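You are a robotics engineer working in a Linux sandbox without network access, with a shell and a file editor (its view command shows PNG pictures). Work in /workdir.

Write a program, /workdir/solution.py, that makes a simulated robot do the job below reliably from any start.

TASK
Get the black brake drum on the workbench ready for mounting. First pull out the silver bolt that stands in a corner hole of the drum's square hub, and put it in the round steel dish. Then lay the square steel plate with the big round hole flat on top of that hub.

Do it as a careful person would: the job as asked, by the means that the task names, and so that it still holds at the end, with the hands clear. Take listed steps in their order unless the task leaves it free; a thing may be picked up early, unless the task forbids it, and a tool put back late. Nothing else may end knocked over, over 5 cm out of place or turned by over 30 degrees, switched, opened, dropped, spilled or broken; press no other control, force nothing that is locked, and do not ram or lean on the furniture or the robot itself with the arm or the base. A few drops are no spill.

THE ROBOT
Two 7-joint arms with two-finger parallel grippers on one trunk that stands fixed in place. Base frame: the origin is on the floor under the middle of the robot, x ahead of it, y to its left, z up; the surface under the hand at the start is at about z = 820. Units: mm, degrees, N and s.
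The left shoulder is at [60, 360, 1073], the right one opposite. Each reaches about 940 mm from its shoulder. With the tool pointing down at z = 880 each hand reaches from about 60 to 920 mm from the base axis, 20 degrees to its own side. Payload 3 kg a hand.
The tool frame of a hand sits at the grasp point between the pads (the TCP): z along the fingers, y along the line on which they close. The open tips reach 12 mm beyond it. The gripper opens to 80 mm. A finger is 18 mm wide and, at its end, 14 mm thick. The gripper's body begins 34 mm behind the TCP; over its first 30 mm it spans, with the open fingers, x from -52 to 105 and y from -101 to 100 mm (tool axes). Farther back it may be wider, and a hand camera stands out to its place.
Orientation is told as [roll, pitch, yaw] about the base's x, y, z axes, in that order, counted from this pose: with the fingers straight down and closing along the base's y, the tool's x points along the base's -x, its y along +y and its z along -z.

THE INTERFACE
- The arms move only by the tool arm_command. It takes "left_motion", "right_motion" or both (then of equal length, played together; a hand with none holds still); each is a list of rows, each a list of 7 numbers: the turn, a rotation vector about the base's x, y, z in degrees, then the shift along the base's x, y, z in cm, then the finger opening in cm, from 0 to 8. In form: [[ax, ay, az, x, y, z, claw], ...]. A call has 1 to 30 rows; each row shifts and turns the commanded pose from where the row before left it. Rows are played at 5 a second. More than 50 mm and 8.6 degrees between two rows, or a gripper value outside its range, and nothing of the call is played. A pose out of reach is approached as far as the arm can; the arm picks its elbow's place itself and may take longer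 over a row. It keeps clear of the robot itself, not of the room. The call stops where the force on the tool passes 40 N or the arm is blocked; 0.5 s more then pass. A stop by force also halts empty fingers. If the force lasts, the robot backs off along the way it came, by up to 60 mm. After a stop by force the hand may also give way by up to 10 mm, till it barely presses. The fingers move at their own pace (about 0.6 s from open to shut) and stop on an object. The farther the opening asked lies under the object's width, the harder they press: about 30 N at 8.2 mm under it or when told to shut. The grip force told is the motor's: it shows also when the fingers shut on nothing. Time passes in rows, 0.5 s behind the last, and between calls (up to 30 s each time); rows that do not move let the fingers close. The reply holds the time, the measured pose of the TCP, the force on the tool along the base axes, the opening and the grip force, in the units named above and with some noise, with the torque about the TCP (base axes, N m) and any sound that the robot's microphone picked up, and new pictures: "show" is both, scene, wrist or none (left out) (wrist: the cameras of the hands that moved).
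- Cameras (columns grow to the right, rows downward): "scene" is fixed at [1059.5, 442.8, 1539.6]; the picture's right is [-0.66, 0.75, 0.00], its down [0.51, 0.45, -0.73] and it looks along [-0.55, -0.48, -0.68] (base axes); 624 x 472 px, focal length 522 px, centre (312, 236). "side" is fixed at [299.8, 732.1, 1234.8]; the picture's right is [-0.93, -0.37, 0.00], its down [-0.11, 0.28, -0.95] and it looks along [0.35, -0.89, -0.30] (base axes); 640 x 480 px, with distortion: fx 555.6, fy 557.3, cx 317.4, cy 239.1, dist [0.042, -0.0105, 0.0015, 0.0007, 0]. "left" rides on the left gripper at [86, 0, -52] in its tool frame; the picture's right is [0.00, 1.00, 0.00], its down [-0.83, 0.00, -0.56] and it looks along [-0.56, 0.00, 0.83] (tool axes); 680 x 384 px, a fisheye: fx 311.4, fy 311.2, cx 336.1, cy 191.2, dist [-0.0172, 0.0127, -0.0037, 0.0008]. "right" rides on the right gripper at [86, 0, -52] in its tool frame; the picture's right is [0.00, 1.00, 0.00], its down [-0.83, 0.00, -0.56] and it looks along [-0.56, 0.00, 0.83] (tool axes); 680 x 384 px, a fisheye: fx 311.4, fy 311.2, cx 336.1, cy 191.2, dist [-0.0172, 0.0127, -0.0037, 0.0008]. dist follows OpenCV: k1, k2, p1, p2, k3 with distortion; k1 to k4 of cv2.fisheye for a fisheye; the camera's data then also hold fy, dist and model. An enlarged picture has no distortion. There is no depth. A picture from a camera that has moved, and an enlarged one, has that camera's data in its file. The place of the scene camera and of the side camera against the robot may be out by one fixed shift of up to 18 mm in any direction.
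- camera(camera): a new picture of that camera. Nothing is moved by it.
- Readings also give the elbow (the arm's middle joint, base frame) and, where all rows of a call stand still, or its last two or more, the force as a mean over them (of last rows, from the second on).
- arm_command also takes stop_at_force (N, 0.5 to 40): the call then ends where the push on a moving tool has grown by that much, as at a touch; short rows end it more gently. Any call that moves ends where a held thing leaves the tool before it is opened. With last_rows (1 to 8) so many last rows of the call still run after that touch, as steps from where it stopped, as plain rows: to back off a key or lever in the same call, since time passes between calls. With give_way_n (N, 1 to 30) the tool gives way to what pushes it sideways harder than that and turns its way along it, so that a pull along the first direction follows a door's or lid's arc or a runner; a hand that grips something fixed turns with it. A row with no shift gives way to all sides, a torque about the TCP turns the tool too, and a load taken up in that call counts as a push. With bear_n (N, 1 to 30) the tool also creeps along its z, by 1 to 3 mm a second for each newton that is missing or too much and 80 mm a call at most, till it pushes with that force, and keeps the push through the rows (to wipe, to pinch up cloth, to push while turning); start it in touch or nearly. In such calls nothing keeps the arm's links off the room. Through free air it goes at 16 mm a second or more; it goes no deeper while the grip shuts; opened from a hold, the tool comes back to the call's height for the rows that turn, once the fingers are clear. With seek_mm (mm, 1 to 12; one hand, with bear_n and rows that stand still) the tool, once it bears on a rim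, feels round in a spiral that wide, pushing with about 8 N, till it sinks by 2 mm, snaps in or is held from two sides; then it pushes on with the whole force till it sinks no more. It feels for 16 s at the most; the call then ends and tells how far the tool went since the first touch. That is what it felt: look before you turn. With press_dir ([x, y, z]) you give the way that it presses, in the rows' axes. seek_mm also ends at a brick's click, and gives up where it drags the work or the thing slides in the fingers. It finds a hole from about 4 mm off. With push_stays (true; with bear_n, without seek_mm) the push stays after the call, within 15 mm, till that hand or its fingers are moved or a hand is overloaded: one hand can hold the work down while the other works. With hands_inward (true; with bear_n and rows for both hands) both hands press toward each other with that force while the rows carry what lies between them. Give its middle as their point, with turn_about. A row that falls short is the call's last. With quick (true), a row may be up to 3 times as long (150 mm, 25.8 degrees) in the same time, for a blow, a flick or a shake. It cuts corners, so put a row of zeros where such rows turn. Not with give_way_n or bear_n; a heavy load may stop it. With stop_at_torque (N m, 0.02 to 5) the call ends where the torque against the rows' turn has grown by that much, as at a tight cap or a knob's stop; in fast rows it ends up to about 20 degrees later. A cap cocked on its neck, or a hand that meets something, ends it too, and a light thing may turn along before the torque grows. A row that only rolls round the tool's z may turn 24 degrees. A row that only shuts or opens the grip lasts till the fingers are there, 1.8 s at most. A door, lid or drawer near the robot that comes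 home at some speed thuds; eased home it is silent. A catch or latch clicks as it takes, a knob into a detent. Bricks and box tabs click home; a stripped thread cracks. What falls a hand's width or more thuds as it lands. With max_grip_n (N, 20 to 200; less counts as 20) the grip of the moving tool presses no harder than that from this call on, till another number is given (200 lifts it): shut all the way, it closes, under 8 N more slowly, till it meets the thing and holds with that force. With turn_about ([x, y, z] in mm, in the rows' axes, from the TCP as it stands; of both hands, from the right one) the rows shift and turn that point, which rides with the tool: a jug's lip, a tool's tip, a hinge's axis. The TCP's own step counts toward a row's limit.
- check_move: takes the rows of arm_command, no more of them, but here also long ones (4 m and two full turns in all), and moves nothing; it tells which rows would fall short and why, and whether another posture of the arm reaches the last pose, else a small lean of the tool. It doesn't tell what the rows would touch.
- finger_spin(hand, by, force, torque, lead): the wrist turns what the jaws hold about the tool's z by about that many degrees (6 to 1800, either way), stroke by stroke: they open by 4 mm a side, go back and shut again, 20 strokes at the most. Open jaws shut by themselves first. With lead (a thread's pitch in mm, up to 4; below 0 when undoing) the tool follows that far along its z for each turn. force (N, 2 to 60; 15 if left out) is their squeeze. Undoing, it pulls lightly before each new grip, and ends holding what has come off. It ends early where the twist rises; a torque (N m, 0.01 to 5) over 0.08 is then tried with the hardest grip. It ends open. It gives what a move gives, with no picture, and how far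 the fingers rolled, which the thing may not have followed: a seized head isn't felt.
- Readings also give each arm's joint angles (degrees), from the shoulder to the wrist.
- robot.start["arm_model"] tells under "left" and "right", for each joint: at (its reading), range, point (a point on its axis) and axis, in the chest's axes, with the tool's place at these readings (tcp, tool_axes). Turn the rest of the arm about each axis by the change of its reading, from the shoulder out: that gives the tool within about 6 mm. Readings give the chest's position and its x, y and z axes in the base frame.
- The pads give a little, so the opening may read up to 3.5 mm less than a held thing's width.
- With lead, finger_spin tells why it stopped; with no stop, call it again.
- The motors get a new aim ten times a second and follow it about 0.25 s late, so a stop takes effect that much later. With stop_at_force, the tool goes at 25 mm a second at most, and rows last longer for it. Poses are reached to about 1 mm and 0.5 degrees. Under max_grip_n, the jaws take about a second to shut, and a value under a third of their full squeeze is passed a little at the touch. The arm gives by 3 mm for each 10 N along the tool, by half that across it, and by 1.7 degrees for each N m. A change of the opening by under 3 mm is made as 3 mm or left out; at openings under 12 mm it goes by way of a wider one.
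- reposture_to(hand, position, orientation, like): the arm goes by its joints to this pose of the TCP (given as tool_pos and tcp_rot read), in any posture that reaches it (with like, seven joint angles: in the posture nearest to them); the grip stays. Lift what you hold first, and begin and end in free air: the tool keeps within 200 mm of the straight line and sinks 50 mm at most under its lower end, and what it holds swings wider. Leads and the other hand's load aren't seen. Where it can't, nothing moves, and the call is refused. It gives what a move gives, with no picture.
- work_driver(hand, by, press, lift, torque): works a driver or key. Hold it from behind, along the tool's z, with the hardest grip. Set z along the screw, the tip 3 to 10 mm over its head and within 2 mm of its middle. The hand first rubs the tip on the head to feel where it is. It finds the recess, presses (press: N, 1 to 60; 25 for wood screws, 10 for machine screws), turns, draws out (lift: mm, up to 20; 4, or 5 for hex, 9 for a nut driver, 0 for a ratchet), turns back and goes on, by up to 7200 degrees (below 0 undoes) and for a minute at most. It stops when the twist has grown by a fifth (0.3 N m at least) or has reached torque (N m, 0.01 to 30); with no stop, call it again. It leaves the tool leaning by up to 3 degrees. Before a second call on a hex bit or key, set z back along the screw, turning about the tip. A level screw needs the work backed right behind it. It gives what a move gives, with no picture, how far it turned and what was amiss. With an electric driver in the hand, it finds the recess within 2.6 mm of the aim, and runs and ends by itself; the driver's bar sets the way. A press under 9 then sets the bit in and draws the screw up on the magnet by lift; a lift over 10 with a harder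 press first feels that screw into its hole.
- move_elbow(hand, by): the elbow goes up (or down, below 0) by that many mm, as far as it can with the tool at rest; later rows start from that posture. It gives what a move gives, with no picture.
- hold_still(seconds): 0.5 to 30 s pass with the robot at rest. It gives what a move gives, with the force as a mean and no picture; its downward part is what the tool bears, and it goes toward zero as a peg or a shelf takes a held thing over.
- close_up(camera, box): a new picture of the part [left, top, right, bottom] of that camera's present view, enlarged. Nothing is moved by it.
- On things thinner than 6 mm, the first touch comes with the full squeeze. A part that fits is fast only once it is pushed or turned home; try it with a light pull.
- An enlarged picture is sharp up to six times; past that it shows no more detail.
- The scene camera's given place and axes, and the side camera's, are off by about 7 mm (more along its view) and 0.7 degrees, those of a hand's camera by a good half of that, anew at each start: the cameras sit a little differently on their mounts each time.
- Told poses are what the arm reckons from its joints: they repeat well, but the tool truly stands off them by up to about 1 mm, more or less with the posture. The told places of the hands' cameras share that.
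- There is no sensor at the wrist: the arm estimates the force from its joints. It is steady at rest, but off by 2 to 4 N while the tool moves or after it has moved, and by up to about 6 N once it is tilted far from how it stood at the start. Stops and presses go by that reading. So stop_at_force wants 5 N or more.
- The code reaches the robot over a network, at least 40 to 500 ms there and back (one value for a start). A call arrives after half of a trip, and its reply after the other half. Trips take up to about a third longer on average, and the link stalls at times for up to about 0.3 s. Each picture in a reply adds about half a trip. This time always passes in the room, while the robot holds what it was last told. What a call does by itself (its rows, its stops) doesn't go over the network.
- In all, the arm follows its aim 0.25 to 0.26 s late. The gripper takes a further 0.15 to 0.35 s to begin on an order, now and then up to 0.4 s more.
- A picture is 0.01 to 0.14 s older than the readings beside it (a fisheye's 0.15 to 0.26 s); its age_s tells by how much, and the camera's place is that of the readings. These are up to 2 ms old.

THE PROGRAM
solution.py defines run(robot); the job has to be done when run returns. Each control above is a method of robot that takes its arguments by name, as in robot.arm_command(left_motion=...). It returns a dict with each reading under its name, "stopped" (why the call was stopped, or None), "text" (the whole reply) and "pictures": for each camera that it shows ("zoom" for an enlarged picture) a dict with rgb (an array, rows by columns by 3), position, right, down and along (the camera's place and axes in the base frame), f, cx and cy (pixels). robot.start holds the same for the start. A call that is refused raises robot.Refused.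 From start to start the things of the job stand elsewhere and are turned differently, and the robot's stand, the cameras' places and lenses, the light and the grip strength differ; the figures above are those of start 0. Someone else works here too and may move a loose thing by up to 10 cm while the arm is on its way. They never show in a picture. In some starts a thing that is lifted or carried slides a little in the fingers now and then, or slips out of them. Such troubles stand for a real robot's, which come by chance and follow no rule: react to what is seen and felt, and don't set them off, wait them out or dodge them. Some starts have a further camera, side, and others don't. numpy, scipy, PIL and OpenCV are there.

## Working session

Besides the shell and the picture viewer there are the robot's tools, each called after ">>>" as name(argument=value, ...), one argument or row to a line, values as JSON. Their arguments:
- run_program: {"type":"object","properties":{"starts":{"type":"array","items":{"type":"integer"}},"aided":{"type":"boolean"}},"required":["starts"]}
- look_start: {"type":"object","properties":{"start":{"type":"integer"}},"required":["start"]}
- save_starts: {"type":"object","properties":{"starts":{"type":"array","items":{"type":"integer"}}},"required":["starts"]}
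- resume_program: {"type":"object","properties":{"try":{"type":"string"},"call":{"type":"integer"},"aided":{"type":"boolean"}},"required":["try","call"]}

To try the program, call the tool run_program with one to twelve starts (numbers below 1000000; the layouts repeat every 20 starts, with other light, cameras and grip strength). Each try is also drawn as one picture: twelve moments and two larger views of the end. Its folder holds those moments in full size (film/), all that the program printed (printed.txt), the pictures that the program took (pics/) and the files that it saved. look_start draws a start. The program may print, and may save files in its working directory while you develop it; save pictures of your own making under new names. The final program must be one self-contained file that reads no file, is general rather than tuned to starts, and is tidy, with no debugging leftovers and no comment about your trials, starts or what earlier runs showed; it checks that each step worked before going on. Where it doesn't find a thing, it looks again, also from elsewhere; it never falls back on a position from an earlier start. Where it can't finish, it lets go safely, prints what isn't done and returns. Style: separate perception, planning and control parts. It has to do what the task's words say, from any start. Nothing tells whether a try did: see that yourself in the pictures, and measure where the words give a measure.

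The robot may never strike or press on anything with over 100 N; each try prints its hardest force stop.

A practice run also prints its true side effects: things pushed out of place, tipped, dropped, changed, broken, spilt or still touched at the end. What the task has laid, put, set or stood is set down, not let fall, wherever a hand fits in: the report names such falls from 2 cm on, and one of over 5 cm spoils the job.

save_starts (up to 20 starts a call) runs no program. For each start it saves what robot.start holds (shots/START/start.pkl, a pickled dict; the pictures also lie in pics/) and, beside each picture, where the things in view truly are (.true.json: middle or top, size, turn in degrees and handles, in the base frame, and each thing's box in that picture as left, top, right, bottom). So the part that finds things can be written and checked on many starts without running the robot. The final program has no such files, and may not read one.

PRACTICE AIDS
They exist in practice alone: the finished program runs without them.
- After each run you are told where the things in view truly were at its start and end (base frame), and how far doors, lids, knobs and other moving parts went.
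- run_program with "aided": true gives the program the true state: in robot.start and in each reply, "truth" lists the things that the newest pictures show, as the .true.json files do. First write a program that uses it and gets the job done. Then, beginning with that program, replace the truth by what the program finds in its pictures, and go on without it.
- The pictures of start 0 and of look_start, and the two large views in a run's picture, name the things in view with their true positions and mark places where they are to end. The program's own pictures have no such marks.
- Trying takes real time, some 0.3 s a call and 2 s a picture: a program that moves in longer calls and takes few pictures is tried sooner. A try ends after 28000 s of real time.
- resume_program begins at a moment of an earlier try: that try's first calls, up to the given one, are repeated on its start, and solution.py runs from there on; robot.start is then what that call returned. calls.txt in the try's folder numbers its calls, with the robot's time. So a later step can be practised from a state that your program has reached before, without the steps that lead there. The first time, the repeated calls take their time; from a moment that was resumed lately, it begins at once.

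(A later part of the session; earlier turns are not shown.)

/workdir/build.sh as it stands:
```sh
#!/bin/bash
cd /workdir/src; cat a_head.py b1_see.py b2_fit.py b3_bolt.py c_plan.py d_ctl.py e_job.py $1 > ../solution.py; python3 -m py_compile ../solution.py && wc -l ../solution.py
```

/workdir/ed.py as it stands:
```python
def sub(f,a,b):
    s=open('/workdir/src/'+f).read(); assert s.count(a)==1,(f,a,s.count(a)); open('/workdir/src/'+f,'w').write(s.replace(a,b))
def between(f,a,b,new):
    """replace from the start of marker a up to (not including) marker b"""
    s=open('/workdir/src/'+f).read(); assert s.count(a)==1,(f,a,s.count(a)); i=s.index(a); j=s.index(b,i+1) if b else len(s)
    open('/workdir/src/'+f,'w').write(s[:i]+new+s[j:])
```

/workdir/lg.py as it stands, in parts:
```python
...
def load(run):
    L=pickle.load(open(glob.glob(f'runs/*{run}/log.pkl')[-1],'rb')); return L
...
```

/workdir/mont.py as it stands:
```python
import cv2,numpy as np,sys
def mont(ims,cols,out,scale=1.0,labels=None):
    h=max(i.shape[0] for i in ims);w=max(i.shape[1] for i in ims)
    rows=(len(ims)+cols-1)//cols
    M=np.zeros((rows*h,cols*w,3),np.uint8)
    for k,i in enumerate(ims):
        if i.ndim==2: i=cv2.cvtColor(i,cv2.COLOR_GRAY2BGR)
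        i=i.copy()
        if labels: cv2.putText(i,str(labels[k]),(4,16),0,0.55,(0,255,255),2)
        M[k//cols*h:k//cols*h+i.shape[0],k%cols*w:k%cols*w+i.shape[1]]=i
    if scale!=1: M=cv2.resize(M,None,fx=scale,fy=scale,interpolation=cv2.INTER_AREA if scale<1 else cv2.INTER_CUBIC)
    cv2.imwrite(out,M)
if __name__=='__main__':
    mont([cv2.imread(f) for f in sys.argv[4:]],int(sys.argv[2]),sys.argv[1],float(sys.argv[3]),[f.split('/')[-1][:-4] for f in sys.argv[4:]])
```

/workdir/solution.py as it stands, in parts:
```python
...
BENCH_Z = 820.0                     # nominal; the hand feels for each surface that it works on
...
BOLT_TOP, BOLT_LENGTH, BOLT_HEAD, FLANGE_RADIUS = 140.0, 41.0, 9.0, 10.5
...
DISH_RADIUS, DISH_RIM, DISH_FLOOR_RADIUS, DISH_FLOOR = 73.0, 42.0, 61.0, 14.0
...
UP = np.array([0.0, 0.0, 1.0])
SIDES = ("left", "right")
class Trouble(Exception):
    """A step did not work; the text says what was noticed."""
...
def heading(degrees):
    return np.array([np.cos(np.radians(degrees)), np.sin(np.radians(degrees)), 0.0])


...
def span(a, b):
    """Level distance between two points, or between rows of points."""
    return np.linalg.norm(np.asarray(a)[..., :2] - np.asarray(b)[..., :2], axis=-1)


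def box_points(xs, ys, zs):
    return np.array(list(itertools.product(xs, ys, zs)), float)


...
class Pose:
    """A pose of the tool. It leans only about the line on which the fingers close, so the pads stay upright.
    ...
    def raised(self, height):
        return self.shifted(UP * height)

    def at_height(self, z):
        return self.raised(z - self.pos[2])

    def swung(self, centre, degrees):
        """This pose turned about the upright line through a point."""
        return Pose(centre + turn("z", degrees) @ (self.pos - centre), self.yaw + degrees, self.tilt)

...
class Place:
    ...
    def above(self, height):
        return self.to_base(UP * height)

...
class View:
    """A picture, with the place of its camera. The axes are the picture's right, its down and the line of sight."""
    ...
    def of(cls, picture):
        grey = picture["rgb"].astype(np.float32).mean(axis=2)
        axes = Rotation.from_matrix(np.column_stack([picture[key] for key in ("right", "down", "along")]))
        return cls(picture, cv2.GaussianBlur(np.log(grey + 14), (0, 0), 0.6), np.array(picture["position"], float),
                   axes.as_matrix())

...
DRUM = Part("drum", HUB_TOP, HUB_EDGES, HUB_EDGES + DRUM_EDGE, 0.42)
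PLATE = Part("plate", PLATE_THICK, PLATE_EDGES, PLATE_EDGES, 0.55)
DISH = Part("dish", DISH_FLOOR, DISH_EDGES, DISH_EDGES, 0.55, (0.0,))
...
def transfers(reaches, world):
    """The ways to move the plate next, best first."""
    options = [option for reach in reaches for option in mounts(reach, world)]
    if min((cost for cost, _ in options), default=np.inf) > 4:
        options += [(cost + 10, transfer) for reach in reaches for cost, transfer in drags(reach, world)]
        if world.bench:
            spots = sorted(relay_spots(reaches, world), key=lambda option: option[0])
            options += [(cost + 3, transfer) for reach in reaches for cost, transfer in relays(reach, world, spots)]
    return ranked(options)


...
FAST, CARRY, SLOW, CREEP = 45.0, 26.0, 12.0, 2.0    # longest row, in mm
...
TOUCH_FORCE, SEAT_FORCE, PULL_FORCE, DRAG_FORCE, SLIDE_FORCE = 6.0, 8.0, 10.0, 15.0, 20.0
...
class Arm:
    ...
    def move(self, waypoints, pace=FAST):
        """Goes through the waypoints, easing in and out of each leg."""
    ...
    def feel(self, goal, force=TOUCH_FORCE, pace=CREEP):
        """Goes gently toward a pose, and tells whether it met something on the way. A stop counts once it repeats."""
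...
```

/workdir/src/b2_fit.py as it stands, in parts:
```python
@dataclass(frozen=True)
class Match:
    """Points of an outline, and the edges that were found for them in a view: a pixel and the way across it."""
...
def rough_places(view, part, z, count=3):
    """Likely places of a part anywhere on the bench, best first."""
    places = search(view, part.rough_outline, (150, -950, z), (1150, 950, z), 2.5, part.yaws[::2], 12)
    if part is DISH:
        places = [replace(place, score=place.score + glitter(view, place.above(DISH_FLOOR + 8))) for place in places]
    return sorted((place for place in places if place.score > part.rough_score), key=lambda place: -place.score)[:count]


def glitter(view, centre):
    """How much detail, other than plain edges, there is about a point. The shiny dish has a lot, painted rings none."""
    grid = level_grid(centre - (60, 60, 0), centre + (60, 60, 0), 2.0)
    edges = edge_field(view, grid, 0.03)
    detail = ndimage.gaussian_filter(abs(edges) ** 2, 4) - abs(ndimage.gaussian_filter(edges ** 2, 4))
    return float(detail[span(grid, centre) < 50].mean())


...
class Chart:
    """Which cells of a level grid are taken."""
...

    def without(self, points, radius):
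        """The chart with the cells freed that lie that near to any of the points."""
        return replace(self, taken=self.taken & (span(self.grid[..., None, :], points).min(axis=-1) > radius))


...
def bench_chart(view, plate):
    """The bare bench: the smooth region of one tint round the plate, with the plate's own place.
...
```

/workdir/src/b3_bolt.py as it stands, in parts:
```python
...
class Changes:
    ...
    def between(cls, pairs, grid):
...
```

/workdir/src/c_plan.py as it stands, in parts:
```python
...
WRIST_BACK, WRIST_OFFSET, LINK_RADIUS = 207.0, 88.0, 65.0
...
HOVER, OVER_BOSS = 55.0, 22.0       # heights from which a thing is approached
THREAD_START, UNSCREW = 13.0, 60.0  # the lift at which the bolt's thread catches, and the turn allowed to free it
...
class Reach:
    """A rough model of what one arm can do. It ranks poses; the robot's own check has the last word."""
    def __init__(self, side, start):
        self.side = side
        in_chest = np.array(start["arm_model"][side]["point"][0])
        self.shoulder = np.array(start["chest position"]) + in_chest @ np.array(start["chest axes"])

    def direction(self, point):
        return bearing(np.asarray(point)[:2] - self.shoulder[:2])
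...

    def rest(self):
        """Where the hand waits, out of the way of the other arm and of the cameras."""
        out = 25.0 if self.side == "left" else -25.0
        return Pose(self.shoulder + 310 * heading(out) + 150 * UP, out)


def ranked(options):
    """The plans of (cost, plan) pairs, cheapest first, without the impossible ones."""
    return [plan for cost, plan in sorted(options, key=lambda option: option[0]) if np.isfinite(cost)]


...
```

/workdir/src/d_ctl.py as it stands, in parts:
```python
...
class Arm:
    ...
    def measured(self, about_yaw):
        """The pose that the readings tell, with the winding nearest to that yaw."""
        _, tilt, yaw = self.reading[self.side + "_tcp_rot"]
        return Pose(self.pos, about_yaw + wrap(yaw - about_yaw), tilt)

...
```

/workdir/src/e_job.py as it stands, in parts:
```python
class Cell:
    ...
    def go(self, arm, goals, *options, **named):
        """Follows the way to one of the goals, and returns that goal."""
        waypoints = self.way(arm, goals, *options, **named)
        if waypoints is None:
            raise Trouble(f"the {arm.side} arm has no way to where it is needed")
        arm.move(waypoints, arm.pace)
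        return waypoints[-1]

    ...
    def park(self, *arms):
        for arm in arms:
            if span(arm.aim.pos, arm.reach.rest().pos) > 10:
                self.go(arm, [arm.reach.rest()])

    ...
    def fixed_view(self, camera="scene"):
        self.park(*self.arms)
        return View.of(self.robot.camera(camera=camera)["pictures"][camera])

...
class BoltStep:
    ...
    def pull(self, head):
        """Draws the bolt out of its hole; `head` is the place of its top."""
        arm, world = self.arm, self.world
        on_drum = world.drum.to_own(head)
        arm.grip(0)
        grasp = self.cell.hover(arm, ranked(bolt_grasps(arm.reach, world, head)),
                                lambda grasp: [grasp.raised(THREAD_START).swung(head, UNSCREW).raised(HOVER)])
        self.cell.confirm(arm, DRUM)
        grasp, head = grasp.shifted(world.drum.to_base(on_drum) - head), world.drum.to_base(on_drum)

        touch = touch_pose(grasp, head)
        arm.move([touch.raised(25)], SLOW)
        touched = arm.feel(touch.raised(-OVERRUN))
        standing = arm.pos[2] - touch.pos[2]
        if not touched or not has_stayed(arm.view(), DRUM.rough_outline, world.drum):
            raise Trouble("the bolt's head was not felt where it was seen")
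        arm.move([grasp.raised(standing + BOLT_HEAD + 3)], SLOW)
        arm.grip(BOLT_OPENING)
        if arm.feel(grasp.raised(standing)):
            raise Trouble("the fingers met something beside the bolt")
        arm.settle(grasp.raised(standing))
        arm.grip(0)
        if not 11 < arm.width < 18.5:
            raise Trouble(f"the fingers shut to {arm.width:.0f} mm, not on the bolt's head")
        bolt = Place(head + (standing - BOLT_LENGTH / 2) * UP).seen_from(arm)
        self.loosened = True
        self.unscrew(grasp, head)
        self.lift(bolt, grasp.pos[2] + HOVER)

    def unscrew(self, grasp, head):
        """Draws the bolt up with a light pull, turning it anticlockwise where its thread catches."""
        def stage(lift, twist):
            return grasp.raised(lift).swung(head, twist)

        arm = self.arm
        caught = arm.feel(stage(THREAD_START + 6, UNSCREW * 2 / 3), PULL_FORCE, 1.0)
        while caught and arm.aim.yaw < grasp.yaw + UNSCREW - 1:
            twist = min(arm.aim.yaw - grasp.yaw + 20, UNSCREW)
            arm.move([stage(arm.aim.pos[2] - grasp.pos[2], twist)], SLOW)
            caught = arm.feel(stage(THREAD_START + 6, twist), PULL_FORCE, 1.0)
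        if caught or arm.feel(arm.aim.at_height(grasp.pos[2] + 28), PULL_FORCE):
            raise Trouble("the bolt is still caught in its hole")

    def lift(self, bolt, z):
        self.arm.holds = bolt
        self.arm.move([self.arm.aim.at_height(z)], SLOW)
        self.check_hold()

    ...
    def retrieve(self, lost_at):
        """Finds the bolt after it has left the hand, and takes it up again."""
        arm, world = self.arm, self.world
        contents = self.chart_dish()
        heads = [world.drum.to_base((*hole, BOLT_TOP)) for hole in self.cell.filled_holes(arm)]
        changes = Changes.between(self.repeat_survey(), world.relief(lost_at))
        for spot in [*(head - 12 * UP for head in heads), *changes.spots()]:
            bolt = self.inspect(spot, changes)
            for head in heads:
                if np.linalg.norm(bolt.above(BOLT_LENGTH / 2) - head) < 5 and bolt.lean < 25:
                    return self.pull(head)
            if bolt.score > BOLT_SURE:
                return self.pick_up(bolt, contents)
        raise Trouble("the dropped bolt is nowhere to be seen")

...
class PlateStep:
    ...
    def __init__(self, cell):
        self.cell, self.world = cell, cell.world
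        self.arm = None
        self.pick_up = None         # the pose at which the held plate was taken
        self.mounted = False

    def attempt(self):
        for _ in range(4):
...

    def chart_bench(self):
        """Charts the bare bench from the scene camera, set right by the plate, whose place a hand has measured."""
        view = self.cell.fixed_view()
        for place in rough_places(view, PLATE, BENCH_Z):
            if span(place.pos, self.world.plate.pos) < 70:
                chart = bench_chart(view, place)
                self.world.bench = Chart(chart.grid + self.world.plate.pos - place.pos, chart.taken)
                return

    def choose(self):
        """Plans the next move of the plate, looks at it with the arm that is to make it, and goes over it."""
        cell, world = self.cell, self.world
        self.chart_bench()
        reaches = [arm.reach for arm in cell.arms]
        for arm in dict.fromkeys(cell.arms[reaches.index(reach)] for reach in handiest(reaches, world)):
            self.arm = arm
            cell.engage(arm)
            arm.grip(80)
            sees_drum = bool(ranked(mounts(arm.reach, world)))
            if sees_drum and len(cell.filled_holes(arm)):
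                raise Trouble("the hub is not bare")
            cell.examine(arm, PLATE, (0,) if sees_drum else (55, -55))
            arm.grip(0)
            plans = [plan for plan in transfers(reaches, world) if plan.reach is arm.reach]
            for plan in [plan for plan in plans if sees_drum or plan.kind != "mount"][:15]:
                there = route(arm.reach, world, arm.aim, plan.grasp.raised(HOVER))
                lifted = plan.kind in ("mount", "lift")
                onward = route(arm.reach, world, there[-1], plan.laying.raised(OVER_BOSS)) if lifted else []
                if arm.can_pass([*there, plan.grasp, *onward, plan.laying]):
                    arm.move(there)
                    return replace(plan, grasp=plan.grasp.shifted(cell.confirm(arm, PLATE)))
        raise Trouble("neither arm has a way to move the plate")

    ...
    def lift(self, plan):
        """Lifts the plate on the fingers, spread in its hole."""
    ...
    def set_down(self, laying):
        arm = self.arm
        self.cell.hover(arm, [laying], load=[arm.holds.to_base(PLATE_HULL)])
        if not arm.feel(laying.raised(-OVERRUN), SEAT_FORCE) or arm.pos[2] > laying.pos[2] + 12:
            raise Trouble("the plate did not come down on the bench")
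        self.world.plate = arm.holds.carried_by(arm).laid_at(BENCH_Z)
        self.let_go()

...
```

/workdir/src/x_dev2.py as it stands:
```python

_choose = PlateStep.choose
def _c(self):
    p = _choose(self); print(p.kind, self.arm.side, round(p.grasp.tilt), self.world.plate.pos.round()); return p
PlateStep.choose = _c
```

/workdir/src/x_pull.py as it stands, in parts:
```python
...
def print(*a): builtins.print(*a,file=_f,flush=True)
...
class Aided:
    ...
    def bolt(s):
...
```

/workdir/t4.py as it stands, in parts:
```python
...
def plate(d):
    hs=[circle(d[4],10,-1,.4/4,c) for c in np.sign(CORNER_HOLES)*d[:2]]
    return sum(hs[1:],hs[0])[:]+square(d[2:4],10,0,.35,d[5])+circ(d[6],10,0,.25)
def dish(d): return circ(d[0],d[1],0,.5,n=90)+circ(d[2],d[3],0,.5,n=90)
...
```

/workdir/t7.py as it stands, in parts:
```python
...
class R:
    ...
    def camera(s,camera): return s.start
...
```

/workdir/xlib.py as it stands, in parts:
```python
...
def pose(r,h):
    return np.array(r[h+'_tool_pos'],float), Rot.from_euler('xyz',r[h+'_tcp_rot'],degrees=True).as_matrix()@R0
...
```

View /tmp/m.png

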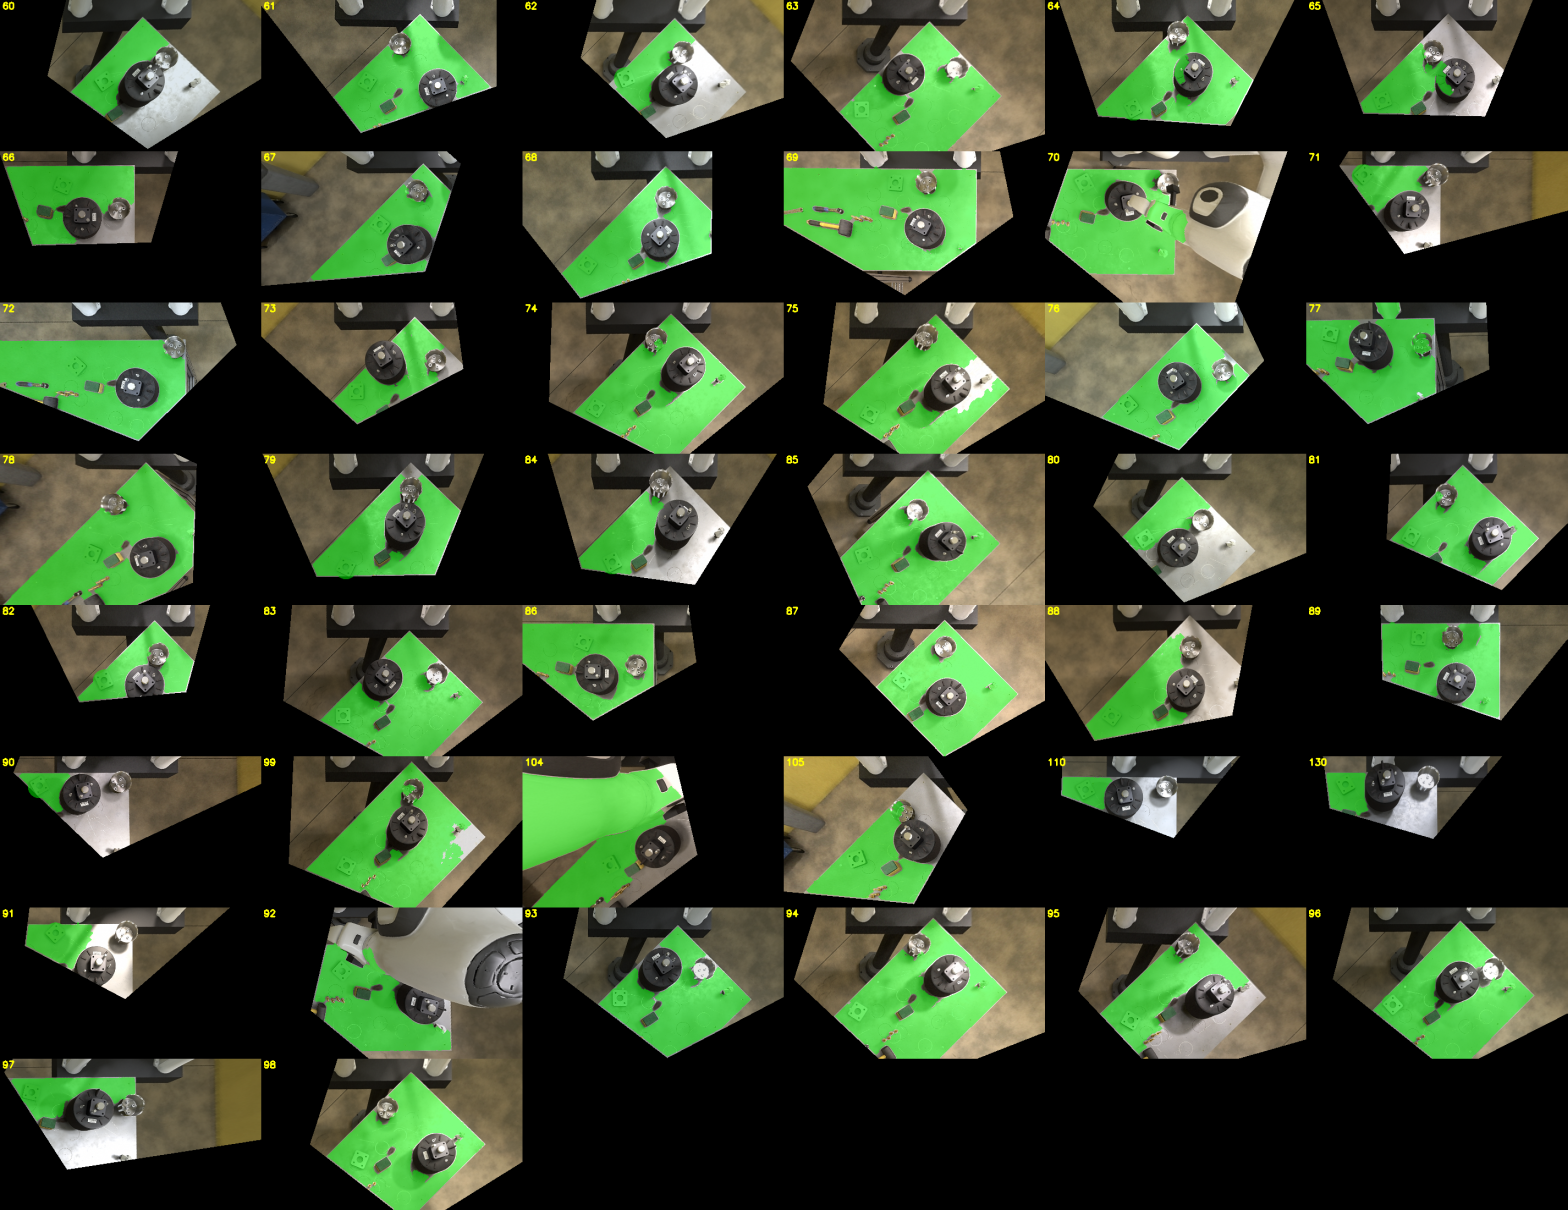

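```bash
cd /workdir && python3 - <<'E'
import pickle,numpy as np,glob,json
from mont import mont
S=pickle.load(open('/tmp/scenes.pkl','rb'))
for k,(p,pos,d) in S.items():
    if p['position'][0]<800: print(k,np.round(p['position']).astype(int).tolist(),np.round(p['along'],2).tolist(),round(p['f']),end=' | ')
print()
for f in sorted(glob.glob('shots/*/pics/*scene.json')):
    p=json.load(open(f))
    if p['position'][0]<600: print(f.split('/')[1],np.round(p['position']).astype(int).tolist(),end=' | ')
import cv2
mont([S[k][0]['rgb'][...,::-1] for k in ('70','92','104')]+[cv2.imread(glob.glob(f'runs/*start{k}/pics/000_scene.png')[-1]) for k in ('70','92','104')],3,'/tmp/m.png',0.7)
E
```

```text
67 [714, -775, 1534] [-0.25, 0.76, -0.61] 578 | 70 [170, 861, 1729] [0.18, -0.51, -0.84] 460 | 78 [615, -778, 1549] [-0.02, 0.73, -0.68] 520 | 104 [308, -678, 1523] [0.19, 0.8, -0.57] 590 | 92 [291, 671, 1612] [0.15, -0.67, -0.73] 427 | 97 [786, 1053, 1523] [-0.44, -0.68, -0.58] 564 | 
```

View /tmp/m.png

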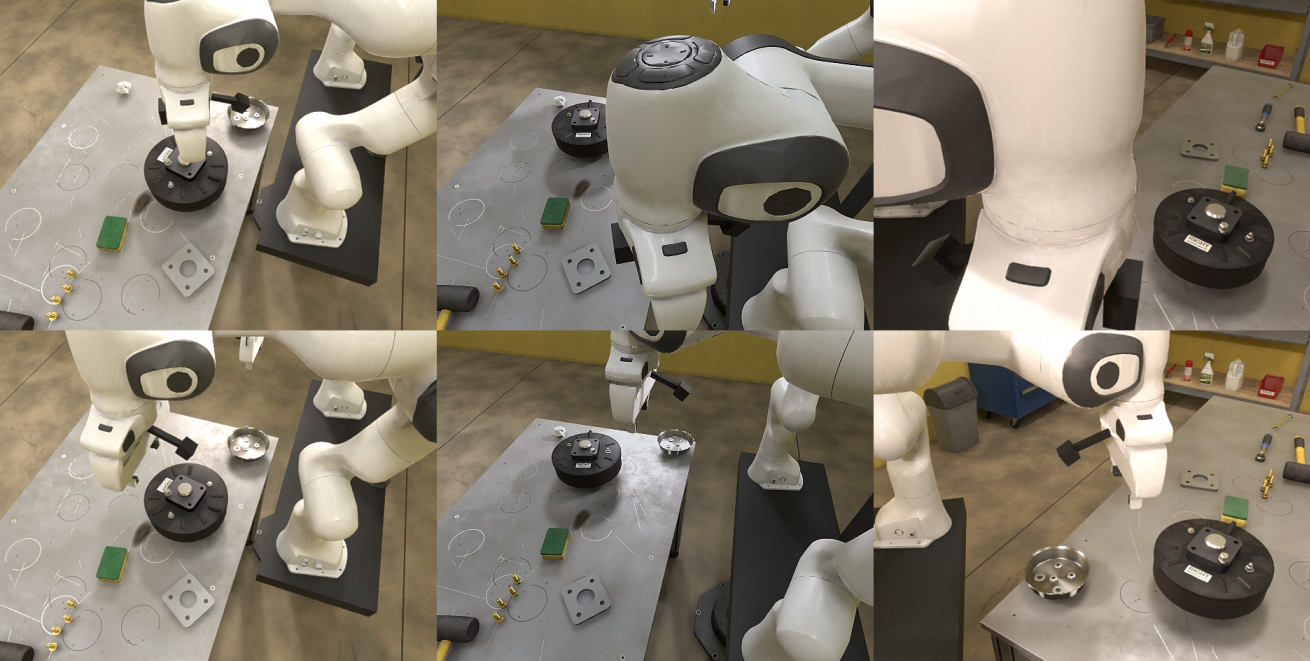

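```bash
cd /workdir && python3 - <<'E'
from ed import *
# parking
sub('c_plan.py','''        self.shoulder = np.array(start["chest position"]) + in_chest @ np.array(start["chest axes"])
''','''        self.shoulder = np.array(start["chest position"]) + in_chest @ np.array(start["chest axes"])
        self.rest = self.waiting_pose(np.array(start["pictures"]["scene"]["position"], float))
''')
between('c_plan.py','    def rest(self):','def ranked(','''    def waiting_pose(self, camera):
        """Where the hand waits: out of the way of the other arm, and of the sight of the bench from that camera."""
        def hidden_share(pose):
            hand = np.linspace(pose.pos, pose.raised(WRIST_BACK + LINK_RADIUS).pos, 6) - camera
            return np.mean(np.linalg.norm(np.cross(sights[:, None], hand), axis=2).min(axis=1) < 100)

        sights = box_points(range(300, 951, 50), range(-600, 601, 50), (BENCH_Z,)) - camera
        sights /= np.linalg.norm(sights, axis=1, keepdims=True)
        swings = np.array([25.0, 45.0, 65.0, 85.0]) * (1 if self.side == "left" else -1)
        return min((Pose(self.shoulder + 310 * heading(swing) + 150 * UP, swing) for swing in swings),
                   key=lambda pose: hidden_share(pose) + abs(pose.yaw) / 1000)


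''')
sub('e_job.py','''            if span(arm.aim.pos, arm.reach.rest().pos) > 10:
                self.go(arm, [arm.reach.rest()])''','''            if span(arm.aim.pos, arm.reach.rest.pos) > 10:
                self.go(arm, [arm.reach.rest])''')
# spots without support
sub('b2_fit.py','''    def without(self, points, radius):
        """The chart with the cells freed''','''    def blocked(self, centre, radius):
        """The chart with the cells taken that lie that near to a point."""
        return replace(self, taken=self.taken | (span(self.grid, centre) < radius))

    def without(self, points, radius):
        """The chart with the cells freed''')
sub('e_job.py','''        self.mounted = False

    def attempt(self):''','''        self.unfit_spots = []       # where the plate could not be set down
        self.mounted = False

    def attempt(self):''')
between('e_job.py','''        view = self.cell.fixed_view()
        for place in rough_places(view, PLATE, BENCH_Z):''','    def choose(self):','''        world, view = self.world, self.cell.fixed_view()
        for place in rough_places(view, PLATE, BENCH_Z):
            if span(place.pos, world.plate.pos) < 70:
                chart = bench_chart(view, place)
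                world.bench = Chart(chart.grid + world.plate.pos - place.pos, chart.taken)
                break
        for spot in (world.drum.pos, world.dish.pos, *self.unfit_spots):
            world.bench = world.bench and world.bench.blocked(spot, DISH_RADIUS)

''')
sub('e_job.py','''            raise Trouble("the plate did not come down on the bench")''','''            self.unfit_spots.append(laying.pos)
            raise Trouble("the plate did not come down on the bench")''')
# the bolt's thread
sub('e_job.py','''        self.unscrew(grasp, head)
        self.lift(bolt, grasp.pos[2] + HOVER)
''','''        self.unscrew(grasp.raised(standing + (THREAD_START if standing < THREAD_START / 2 else 1)), head)
        self.lift(bolt, grasp.pos[2] + HOVER)
''')
between('e_job.py','    def unscrew(self, grasp, head):','    def lift(self, bolt, z):','''    def unscrew(self, at_thread, head):
        """Draws the bolt up to where its thread catches, turns it anticlockwise there, and frees it with a light pull.

        The turn is twice as large as what the six-sided head can give by rolling between the pads.
        """
        arm = self.arm
        arm.feel(at_thread, PULL_FORCE, 1.0)
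        arm.move([arm.aim.swung(head, UNSCREW)], SLOW)
        if arm.feel(arm.aim.at_height(at_thread.pos[2] + 15), PULL_FORCE):
            raise Trouble("the bolt is still caught in its hole")

''')
sub('e_job.py','''                if np.linalg.norm(bolt.above(BOLT_LENGTH / 2) - head) < 5 and bolt.lean < 25:
''','''                if stands_in_hole(bolt, head):
''')
sub('c_plan.py','''@dataclass(frozen=True)
class Grasp(Pose):''','''def stands_in_hole(bolt, head):
    """Whether the bolt stands in the hole in which its top would be at `head`; its thread may hold it higher."""
    top = bolt.above(BOLT_LENGTH / 2)
    return span(top, head) < 5 and -5 < top[2] - head[2] < THREAD_START + 5 and bolt.lean < 25


@dataclass(frozen=True)
class Grasp(Pose):''')
E
./build.sh && awk 'length>120' solution.py; grep -n "rest\b" solution.py | head; cat src/b3_bolt.py; python3 - <<'E'
import pickle,numpy as np,glob,json
from solution import *
S=pickle.load(open('/tmp/scenes.pkl','rb'))
st=pickle.load(open(sorted(glob.glob('shots/*/start.pkl'))[0],'rb'))
for k,(p,pos,d) in S.items():
    st['pictures']['scene']=p
    y=[Reach(s,st).rest.yaw for s in SIDES]
    if y!=[25,-25]: print(k,np.round(p['position']).astype(int).tolist(),y)
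E
```

```text
1833 ../solution.py
355:    slope = ndimage.gaussian_filter1d(view.sample(lines), 1.5, axis=1, order=1, mode="nearest")
485:        """The distance of points from the nearest taken cell."""
668:WRIST_REACH = (228.0, 706.0)        # nearest and farthest distance of the wrist from the shoulder
719:        """The lowest and the highest surface on which a small thing may rest at each point; they differ at the hub."""
754:        self.rest = self.waiting_pose(np.array(start["pictures"]["scene"]["position"], float))
1181:        """The pose that the readings tell, with the winding nearest to that yaw."""
1313:            if span(arm.aim.pos, arm.reach.rest.pos) > 10:
1314:                self.go(arm, [arm.reach.rest])
@dataclass(frozen=True)
class Changes:
    """How much the look of each point of a grid has changed between earlier and later views."""
    grid: np.ndarray
    amounts: np.ndarray

    @classmethod
    def between(cls, pairs, grid):
        amounts = 0
        for before, after in pairs:
            old, new = before.sample(grid), after.sample(grid)
            seen = ndimage.binary_erosion(np.isfinite(old + new), iterations=3)
            old, new = np.nan_to_num(old), np.nan_to_num(new)
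            new -= ndimage.gaussian_filter((new - old) * seen, 15)
            change = np.maximum(new - ndimage.maximum_filter(old, 2), ndimage.minimum_filter(old, 2) - new)
            amounts += np.clip(change - 0.04, 0, 0.2) * seen
        return cls(grid, ndimage.gaussian_filter(amounts, 3))

    def at(self, points):
        """From 0 where nothing has changed to 1 where something clearly has."""
        return np.minimum(look_up(self.grid, self.amounts, points) / 0.4, 1)

    def spots(self, count=5):
        """The middles of bolt-sized changes, best first; those near the middle of the grid count for more."""
        blobs = ndimage.gaussian_filter(self.amounts, 2.5) - ndimage.gaussian_filter(self.amounts, 16)
        blobs /= 1 + (span(self.grid, self.grid.mean(axis=(0, 1))) / 400) ** 2
        for _ in range(count):
            spot = self.grid[np.unravel_index(np.argmax(blobs), blobs.shape)]
            blobs[span(self.grid, spot) < 45] = -1
            yield spot


BOLT_SURE = 0.46                    # the score from which a fit of the loose bolt is believed
PATCH, TEMPLATE = 144, 64           # widths of the patch in which a loose bolt is sought, and of its likeness
SLANT_STEP, SPIN_STEP = 10.0, 7.5


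@lru_cache(maxsize=None)
def bolt_templates(slant, spin):
    """How the bolt looks, that far from side-on and with its head in that direction: the edge of its silhouette,
    and its glitter against plainer surroundings."""
    steps = np.arange(TEMPLATE) - TEMPLATE // 2
    spot = (steps[:, None] + 1j * steps) * np.exp(-1j * np.radians(spin))
    x, y = spot.real[..., None], abs(spot.imag[..., None])
    along, radius = BOLT_RINGS.T
    depth = radius * np.sin(np.radians(slant)) * np.sqrt(np.maximum(1 - (y / radius) ** 2, 0))
    rings = np.minimum(radius - y, depth + 0.3 - abs(x - along * np.cos(np.radians(slant))))
    solid = np.interp(spot.real / np.cos(np.radians(min(slant, 85))), along, radius, -9, -9) - abs(spot.imag)
    inside = np.clip(np.maximum(rings.max(axis=2), solid) + 0.5, 0, 1)
    shank = np.clip(rings[..., along < 2].max(axis=2) + 0.5, 0, 1)
    around = ndimage.maximum_filter(inside, 11) - ndimage.maximum_filter(inside, 3)
    slope = ndimage.gaussian_filter(inside, 0.7, (1, 0)) + 1j * ndimage.gaussian_filter(inside, 0.7, (0, 1))
    silhouette = slope ** 2 / (abs(slope) + 1e-6)
    detail = 0.2 * shank / shank.sum() + 0.2 * inside / inside.sum() - 0.4 * around / around.sum()
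    return np.array([silhouette / np.sqrt(120 * abs(silhouette).sum()), detail], np.complex64)


def bolt_scorer(view, centre, spots):
    """A function that tells, for a direction of the bolt's axis, how well the view shows its middle at each spot."""
    sight = centre - view.pos
    axes = Rotation.align_vectors([sight], [UP])[0].as_matrix()
    patch = centre + level_grid((-PATCH / 2, -PATCH / 2, 0), (PATCH / 2, PATCH / 2), 1.0) @ axes.T
    spectra = fft.fft2([edge_field(view, patch, 0.025) ** 2, abs(edge_field(view, patch, 0.06)) ** 2])
    local = (spots - view.pos) @ axes
    corners = local[:, :2] / local[:, 2:] * np.linalg.norm(sight) + (PATCH - TEMPLATE) / 2
    cells = np.rint(corners).astype(int) % PATCH @ (PATCH, 1)

    def score(direction):
        way = direction @ axes
        slant = np.degrees(np.arcsin(min(abs(way[2]), 1)))
        templates = bolt_templates(SLANT_STEP * round(slant / SLANT_STEP), SPIN_STEP * round(bearing(way) / SPIN_STEP))
        return fft.ifft2((spectra * np.conj(fft.fft2(templates, (PATCH, PATCH)))).sum(axis=0)).real.ravel()[cells]

    return score


def fit_bolt(views, centre, floors, changes=None):
    """The place of the loose bolt's middle, with its z toward the head, that the views bear out best near a point.

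    A place is likelier where something has changed, and where the bolt would lie or stand on a surface.
    The worst view counts for less, since the bolt may be hidden in it.
    floors: a function that tells the lowest and the highest surface at points.
    """
    poses = [(yaw, lean) for lean in range(0, 181, 10)
             for yaw in np.linspace(0, 360, int(40 * np.sin(np.radians(lean))) + 1, endpoint=False)]
    for half, step in ((34.0, 2.0), (5.0, 1.0)):
        steps = np.arange(-half, half + 0.1, step)
        spots = centre + box_points(steps, steps, steps[abs(steps) < 25])
        low, high = floors(spots)
        news = 0.1 * (changes.at(spots) if changes else 1)
        scorers = [bolt_scorer(view, centre, spots) for view in views]
        best = Place(centre, score=-np.inf)
        for yaw, lean in poses:
            axes, foot = turn("yz", [lean, yaw]), spots[:, 2] - bolt_drop(lean)
            seen = np.array([score(axes[:, 2]) for score in scorers])
            scores = (seen.sum(axis=0) - 0.6 * seen.min(axis=0)) / (len(views) - 0.6) + news
            scores -= 0.04 * np.maximum(low - foot - 2, 0) + 0.012 * np.clip(foot - high - 2, 0, 8)
            scores -= 0.07 * (10 < lean < 60 or 110 < lean < 170)
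            if scores.max() > best.score:
                best = Place(spots[np.argmax(scores)], axes, float(scores.max()))
        centre = best.pos
    return best


70 [170, 861, 1729] [np.float64(85.0), np.float64(-25.0)]
104 [308, -678, 1523] [np.float64(25.0), np.float64(-65.0)]
92 [291, 671, 1612] [np.float64(65.0), np.float64(-25.0)]
```

```bash
cd /workdir && python3 - <<'E'
from ed import *
between('b2_fit.py','    def blocked(self, centre, radius):','    def without(self, points, radius):\n        """The chart','''    def near(self, points, radius):
        return span(self.grid[..., None, :], points).min(axis=-1) < radius

    def blocked(self, points, radius):
        """The chart with the cells taken that lie that near to any of the points."""
        return replace(self, taken=self.taken | self.near(points, radius))

''')
sub('b2_fit.py','''self.taken & (span(self.grid[..., None, :], points).min(axis=-1) > radius))''','''self.taken & ~self.near(points, radius))''')
sub('e_job.py','''        for spot in (world.drum.pos, world.dish.pos, *self.unfit_spots):
            world.bench = world.bench and world.bench.blocked(spot, DISH_RADIUS)
''','''        if world.bench:
            world.bench = world.bench.blocked([world.dish.pos, *self.unfit_spots], DISH_RADIUS)
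''')
E
./build.sh; ls shots/0/pics; python3 - <<'E'
import pickle,numpy as np,glob,json
from solution import *
E=[]
for d in sorted(glob.glob('shots/*'))[:60]:
    st=pickle.load(open(d+'/start.pkl','rb')); T=json.load(open(glob.glob(d+'/pics/*scene.true.json')[0])); T=T['things'] if isinstance(T,dict) else T
    v=View.of(st['pictures']['scene']); e=[]
    for key,part in (('plate',PLATE),('drum',DRUM),('dish',DISH)):
        t=[t for t in T if key in t['name']]
        ps=[p for p in rough_places(v,part,820.) if t and span(p.pos,t[0]['centre'])<70]
        e.append(ps[0].pos[:2]-t[0]['centre'][:2] if ps else np.full(2,np.nan))
    E.append(e)
E=np.array(E); n=lambda a: np.nanpercentile(np.linalg.norm(a,axis=1),[50,90,100]).round(1)
print('plate',n(E[:,0]),'drum',n(E[:,1]),'dish',n(E[:,2]),'plate-drum',n(E[:,0]-E[:,1]),'plate-dish',n(E[:,0]-E[:,2]))
E
```

```text
1836 ../solution.py
000_left.json
000_left.png
000_left.true.json
000_right.json
000_right.png
000_right.true.json
000_scene.json
000_scene.png
000_scene.true.json
000_side.json
000_side.png
000_side.true.json
plate [15.7 27.  36.1] drum [16.1 30.1 43.8] dish [17.5 33.3 52.5] plate-drum [ 5.5 12.  17.3] plate-dish [ 6.9 15.2 21.5]
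```

```bash
cd /workdir && python3 - <<'E'
from ed import *
sub('b2_fit.py','''def glitter(view, centre):''','''def rough_place_near(view, part, known):
    """Where a far camera, which is a little off, shows a part whose place is known; or None."""
    return next((place for place in rough_places(view, part, BENCH_Z) if span(place.pos, known.pos) < 70), None)


def glitter(view, centre):''')
between('e_job.py','    def chart_bench(self):','    def choose(self):','''    def chart_bench(self):
        """Charts the bare bench from the scene camera, set right by the drum, whose place a hand has measured."""
        world, view = self.world, self.cell.fixed_view()
        plate, drum = rough_place_near(view, PLATE, world.plate), rough_place_near(view, DRUM, world.drum)
        if plate:
            chart = bench_chart(view, plate)
            shift = world.drum.pos - drum.pos if drum else world.plate.pos - plate.pos
            world.bench = Chart(chart.grid + shift, chart.taken)
        if world.bench:
            world.bench = world.bench.blocked([world.dish.pos, *self.unfit_spots], DISH_RADIUS)

''')
E
./build.sh "x_dev2.py x_dev.py"; awk 'length>120' src/[a-e]*.py
```

```text
1874 ../solution.py
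```

>>> run_program(
  starts=[96,98,105,104,92,70],
  aided=true,
)

```text
start 96: the program ran to its end; ended at 214 s after 118 calls; force stops 0; side effects: none; picture: runs/037_start96/film.png
truly, at the start (base frame, mm): silver flange bolt middle [651.0, -97.0, 939.0], turned -124.0 degrees; steel parts dish middle [591.0, -362.0, 841.0], turned -111.0 degrees; steel setting plate middle [818.0, 323.0, 825.0], turned -132.0 degrees; right brake drum middle [699.0, -91.0, 888.0], turned -124.0 degrees; nut middle [584.0, -331.0, 838.0], turned -106.0 degrees; washer middle [629.0, -349.0, 835.0], turned -116.0 degrees; nut middle [602.0, -367.0, 838.0], turned -46.0 degrees; nut middle [560.0, -369.0, 838.0], turned -76.0 degrees; washer middle [601.0, -400.0, 835.0], turned -116.0 degrees
truly, at the end (base frame, mm): silver flange bolt middle [546.0, -347.0, 842.0], turned -82.0 degrees; steel parts dish middle [591.0, -362.0, 841.0], turned -111.0 degrees; steel setting plate middle [698.0, -91.0, 947.0], turned -117.0 degrees; right brake drum middle [699.0, -91.0, 888.0], turned -124.0 degrees
[88 158s] mount left 0 [817 325 820.]

start 98: the program ran to its end; ended at 226 s after 140 calls; force stops 0; side effects: none; picture: runs/037_start98/film.png
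truly, at the start (base frame, mm): silver flange bolt middle [810.0, -191.0, 939.0], turned 163.0 degrees; steel parts dish middle [489.0, 60.0, 841.0], turned 29.0 degrees; steel setting plate middle [835.0, 247.0, 825.0], turned 113.0 degrees; right brake drum middle [830.0, -236.0, 888.0], turned 163.0 degrees; washer middle [506.0, 96.0, 835.0], turned 24.0 degrees; nut middle [484.0, 71.0, 838.0], turned 94.0 degrees; washer middle [452.0, 75.0, 835.0], turned 24.0 degrees; crumpled paper ball middle [671.0, -461.0, 846.0], turned -135.0 degrees; nut middle [517.0, 45.0, 838.0], turned 64.0 degrees; nut middle [474.0, 32.0, 838.0], turned 34.0 degrees
truly, at the end (base frame, mm): silver flange bolt middle [512.0, 66.0, 842.0], turned 180.0 degrees; steel parts dish middle [489.0, 60.0, 841.0], turned 29.0 degrees; steel setting plate middle [831.0, -235.0, 947.0], turned 156.0 degrees; right brake drum middle [830.0, -236.0, 888.0], turned 163.0 degrees
[84 133s] slide left 0 [837 246 820.]
[112 182s] mount right -8 [679 120 820.]

start 105: the program ran to its end; ended at 1678 s after 872 calls; force stops 0; side effects: none; picture: runs/037_start105/film.png
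truly, at the start (base frame, mm): silver flange bolt middle [711.0, -111.0, 939.0], turned -138.0 degrees; steel parts dish middle [532.0, 21.0, 841.0], turned 123.0 degrees; steel setting plate middle [842.0, 377.0, 825.0], turned 160.0 degrees; right brake drum middle [759.0, -116.0, 888.0], turned -137.0 degrees; washer middle [520.0, -17.0, 835.0], turned 118.0 degrees; nut middle [561.0, 9.0, 838.0], turned 128.0 degrees; nut middle [521.0, 16.0, 838.0], turned -172.0 degrees; nut middle [544.0, 51.0, 838.0], turned 158.0 degrees; washer middle [495.0, 35.0, 835.0], turned 118.0 degrees; crumpled paper ball middle [706.0, -426.0, 846.0], turned -135.0 degrees
truly, at the end (base frame, mm): silver flange bolt middle [556.0, 27.0, 842.0], turned -75.0 degrees; steel parts dish middle [532.0, 21.0, 841.0], turned 123.0 degrees; steel setting plate middle [789.0, 309.0, 825.0], turned -176.0 degrees; right brake drum middle [759.0, -116.0, 888.0], turned -137.0 degrees
[87 146s] slide left 0 [841 377 820.]
[111 191s] slide left 0 [824 335 820.]
[136 239s] slide left 0 [799 298 820.]
[161 287s] slide left 0 [768 270 820.]
[169 302s] Trouble: the plate could not be brought within reach of the hub.
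[186 334s] slide left 0 [787 310 820.]
[210 378s] slide left 0 [788 272 820.]
[235 424s] slide left 0 [793 309 820.]
[259 468s] slide left 0 [790 273 820.]
[267 483s] Trouble: the plate could not be brought within reach of the hub.
[284 518s] slide left 0 [753 264 820.]
[309 567s] slide left 0 [787 269 820.]
[334 616s] slide left 0 [795 310 820.]
[359 665s] slide left 0 [792 269 820.]
[367 680s] Trouble: the plate could not be brought within reach of the hub.
[384 715s] slide left 0 [795 310 820.]
[409 764s] slide left 0 [791 269 820.]
[434 813s] slide left 0 [796 309 820.]
[459 862s] slide left 0 [792 269 820.]
[467 877s] Trouble: the plate could not be brought within reach of the hub.
[484 912s] slide left 0 [795 309 820.]
[509 962s] slide left 0 [792 268 820.]
[534 1011s] slide left 0 [795 310 820.]
[559 1059s] slide left 0 [792 269 820.]
[567 1074s] Trouble: the plate could not be brought within reach of the hub.
[584 1109s] slide left 0 [795 309 820.]
[609 1158s] slide left 0 [792 269 820.]
[634 1206s] slide left 0 [795 309 820.]
[659 1255s] slide left 0 [792 269 820.]
[667 1270s] Trouble: the plate could not be brought within reach of the hub.
[684 1306s] slide left 0 [795 309 820.]
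[709 1356s] slide left 0 [792 269 820.]
[734 1405s] slide left 0 [795 310 820.]
[759 1454s] slide left 0 [791 269 820.]
[767 1469s] Trouble: the plate could not be brought within reach of the hub.
[784 1505s] slide left 0 [752 261 820.]
[809 1553s] slide left 0 [787 267 820.]
[834 1600s] slide left 0 [745 251 820.]
[859 1649s] slide left 0 [771 278 820.]
[867 1664s] Trouble: the plate could not be brought within reach of the hub.
[869 1668s] Not done: the plate does not lie flat on the hub.

start 104: the program ran to its end; ended at 230 s after 117 calls; force stops 0; side effects: none; picture: runs/037_start104/film.png
truly, at the start (base frame, mm): silver flange bolt middle [710.0, -152.0, 939.0], turned -50.0 degrees; steel parts dish middle [394.0, -18.0, 841.0], turned 133.0 degrees; steel setting plate middle [897.0, 306.0, 825.0], turned -118.0 degrees; right brake drum middle [718.0, -104.0, 888.0], turned -50.0 degrees; nut middle [425.0, -25.0, 838.0], turned 138.0 degrees; washer middle [389.0, -57.0, 835.0], turned 128.0 degrees; nut middle [384.0, -25.0, 838.0], turned -162.0 degrees; nut middle [401.0, 14.0, 838.0], turned 168.0 degrees; washer middle [355.0, -10.0, 835.0], turned 128.0 degrees
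truly, at the end (base frame, mm): silver flange bolt middle [377.0, 28.0, 842.0], turned 90.0 degrees; steel parts dish middle [394.0, -18.0, 841.0], turned 133.0 degrees; steel setting plate middle [718.0, -105.0, 947.0], turned 130.0 degrees; right brake drum middle [718.0, -104.0, 888.0], turned -50.0 degrees
[89 176s] mount left -15 [898 306 820.]

start 92: the program ran to its end; ended at 302 s after 175 calls; force stops 0; side effects: none; picture: runs/037_start92/film.png
truly, at the start (base frame, mm): silver flange bolt middle [697.0, -85.0, 939.0], turned -166.0 degrees; steel parts dish middle [451.0, -344.0, 841.0], turned 99.0 degrees; steel setting plate middle [559.0, 365.0, 825.0], turned 43.0 degrees; right brake drum middle [738.0, -113.0, 888.0], turned -166.0 degrees; nut middle [475.0, -322.0, 838.0], turned 134.0 degrees; nut middle [473.0, -368.0, 838.0], turned 104.0 degrees; washer middle [423.0, -316.0, 835.0], turned 94.0 degrees; nut middle [439.0, -345.0, 838.0], turned 164.0 degrees; washer middle [425.0, -374.0, 835.0], turned 94.0 degrees
truly, at the end (base frame, mm): silver flange bolt middle [406.0, -352.0, 842.0], turned -64.0 degrees; steel parts dish middle [451.0, -344.0, 841.0], turned 99.0 degrees; steel setting plate middle [738.0, -113.0, 947.0], turned 7.0 degrees; right brake drum middle [738.0, -113.0, 888.0], turned -166.0 degrees; washer middle [425.0, -374.0, 835.0], turned 94.0 degrees; nut middle [439.0, -345.0, 838.0], turned 164.0 degrees; nut middle [473.0, -368.0, 838.0], turned 104.0 degrees; washer middle [423.0, -316.0, 835.0], turned 94.0 degrees; nut middle [475.0, -322.0, 838.0], turned 134.0 degrees
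[90 155s] mount left 15 [559 365 820.]
[94 162s] Trouble: the fingers did not get into the plate's hole.
[119 206s] slide left 0 [522 434 820.]
[147 254s] mount right 0 [504 282 820.]

start 70: the program ran to its end; ended at 193 s after 117 calls; force stops 1, the hardest at 40 N; side effects: none; picture: runs/037_start70/film.png
truly, at the start (base frame, mm): silver flange bolt middle [464.0, 419.0, 939.0], turned 79.0 degrees; steel parts dish middle [315.0, 85.0, 841.0], turned -8.0 degrees; steel setting plate middle [321.0, 652.0, 825.0], turned 61.0 degrees; right brake drum middle [422.0, 394.0, 888.0], turned 79.0 degrees; nut middle [329.0, 56.0, 838.0], turned 27.0 degrees; nut middle [286.0, 71.0, 838.0], turned -3.0 degrees; nut middle [318.0, 97.0, 838.0], turned 57.0 degrees; washer middle [350.0, 103.0, 835.0], turned -13.0 degrees; washer middle [294.0, 119.0, 835.0], turned -13.0 degrees; sponge middle [560.0, 630.0, 836.0]
truly, at the end (base frame, mm): silver flange bolt middle [284.0, 51.0, 842.0], turned 64.0 degrees; steel parts dish middle [315.0, 85.0, 841.0], turned -8.0 degrees; steel setting plate middle [422.0, 394.0, 947.0], turned 77.0 degrees; right brake drum middle [423.0, 394.0, 888.0], turned 79.0 degrees
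[87 147s] mount left 0 [321 652 820.]
```

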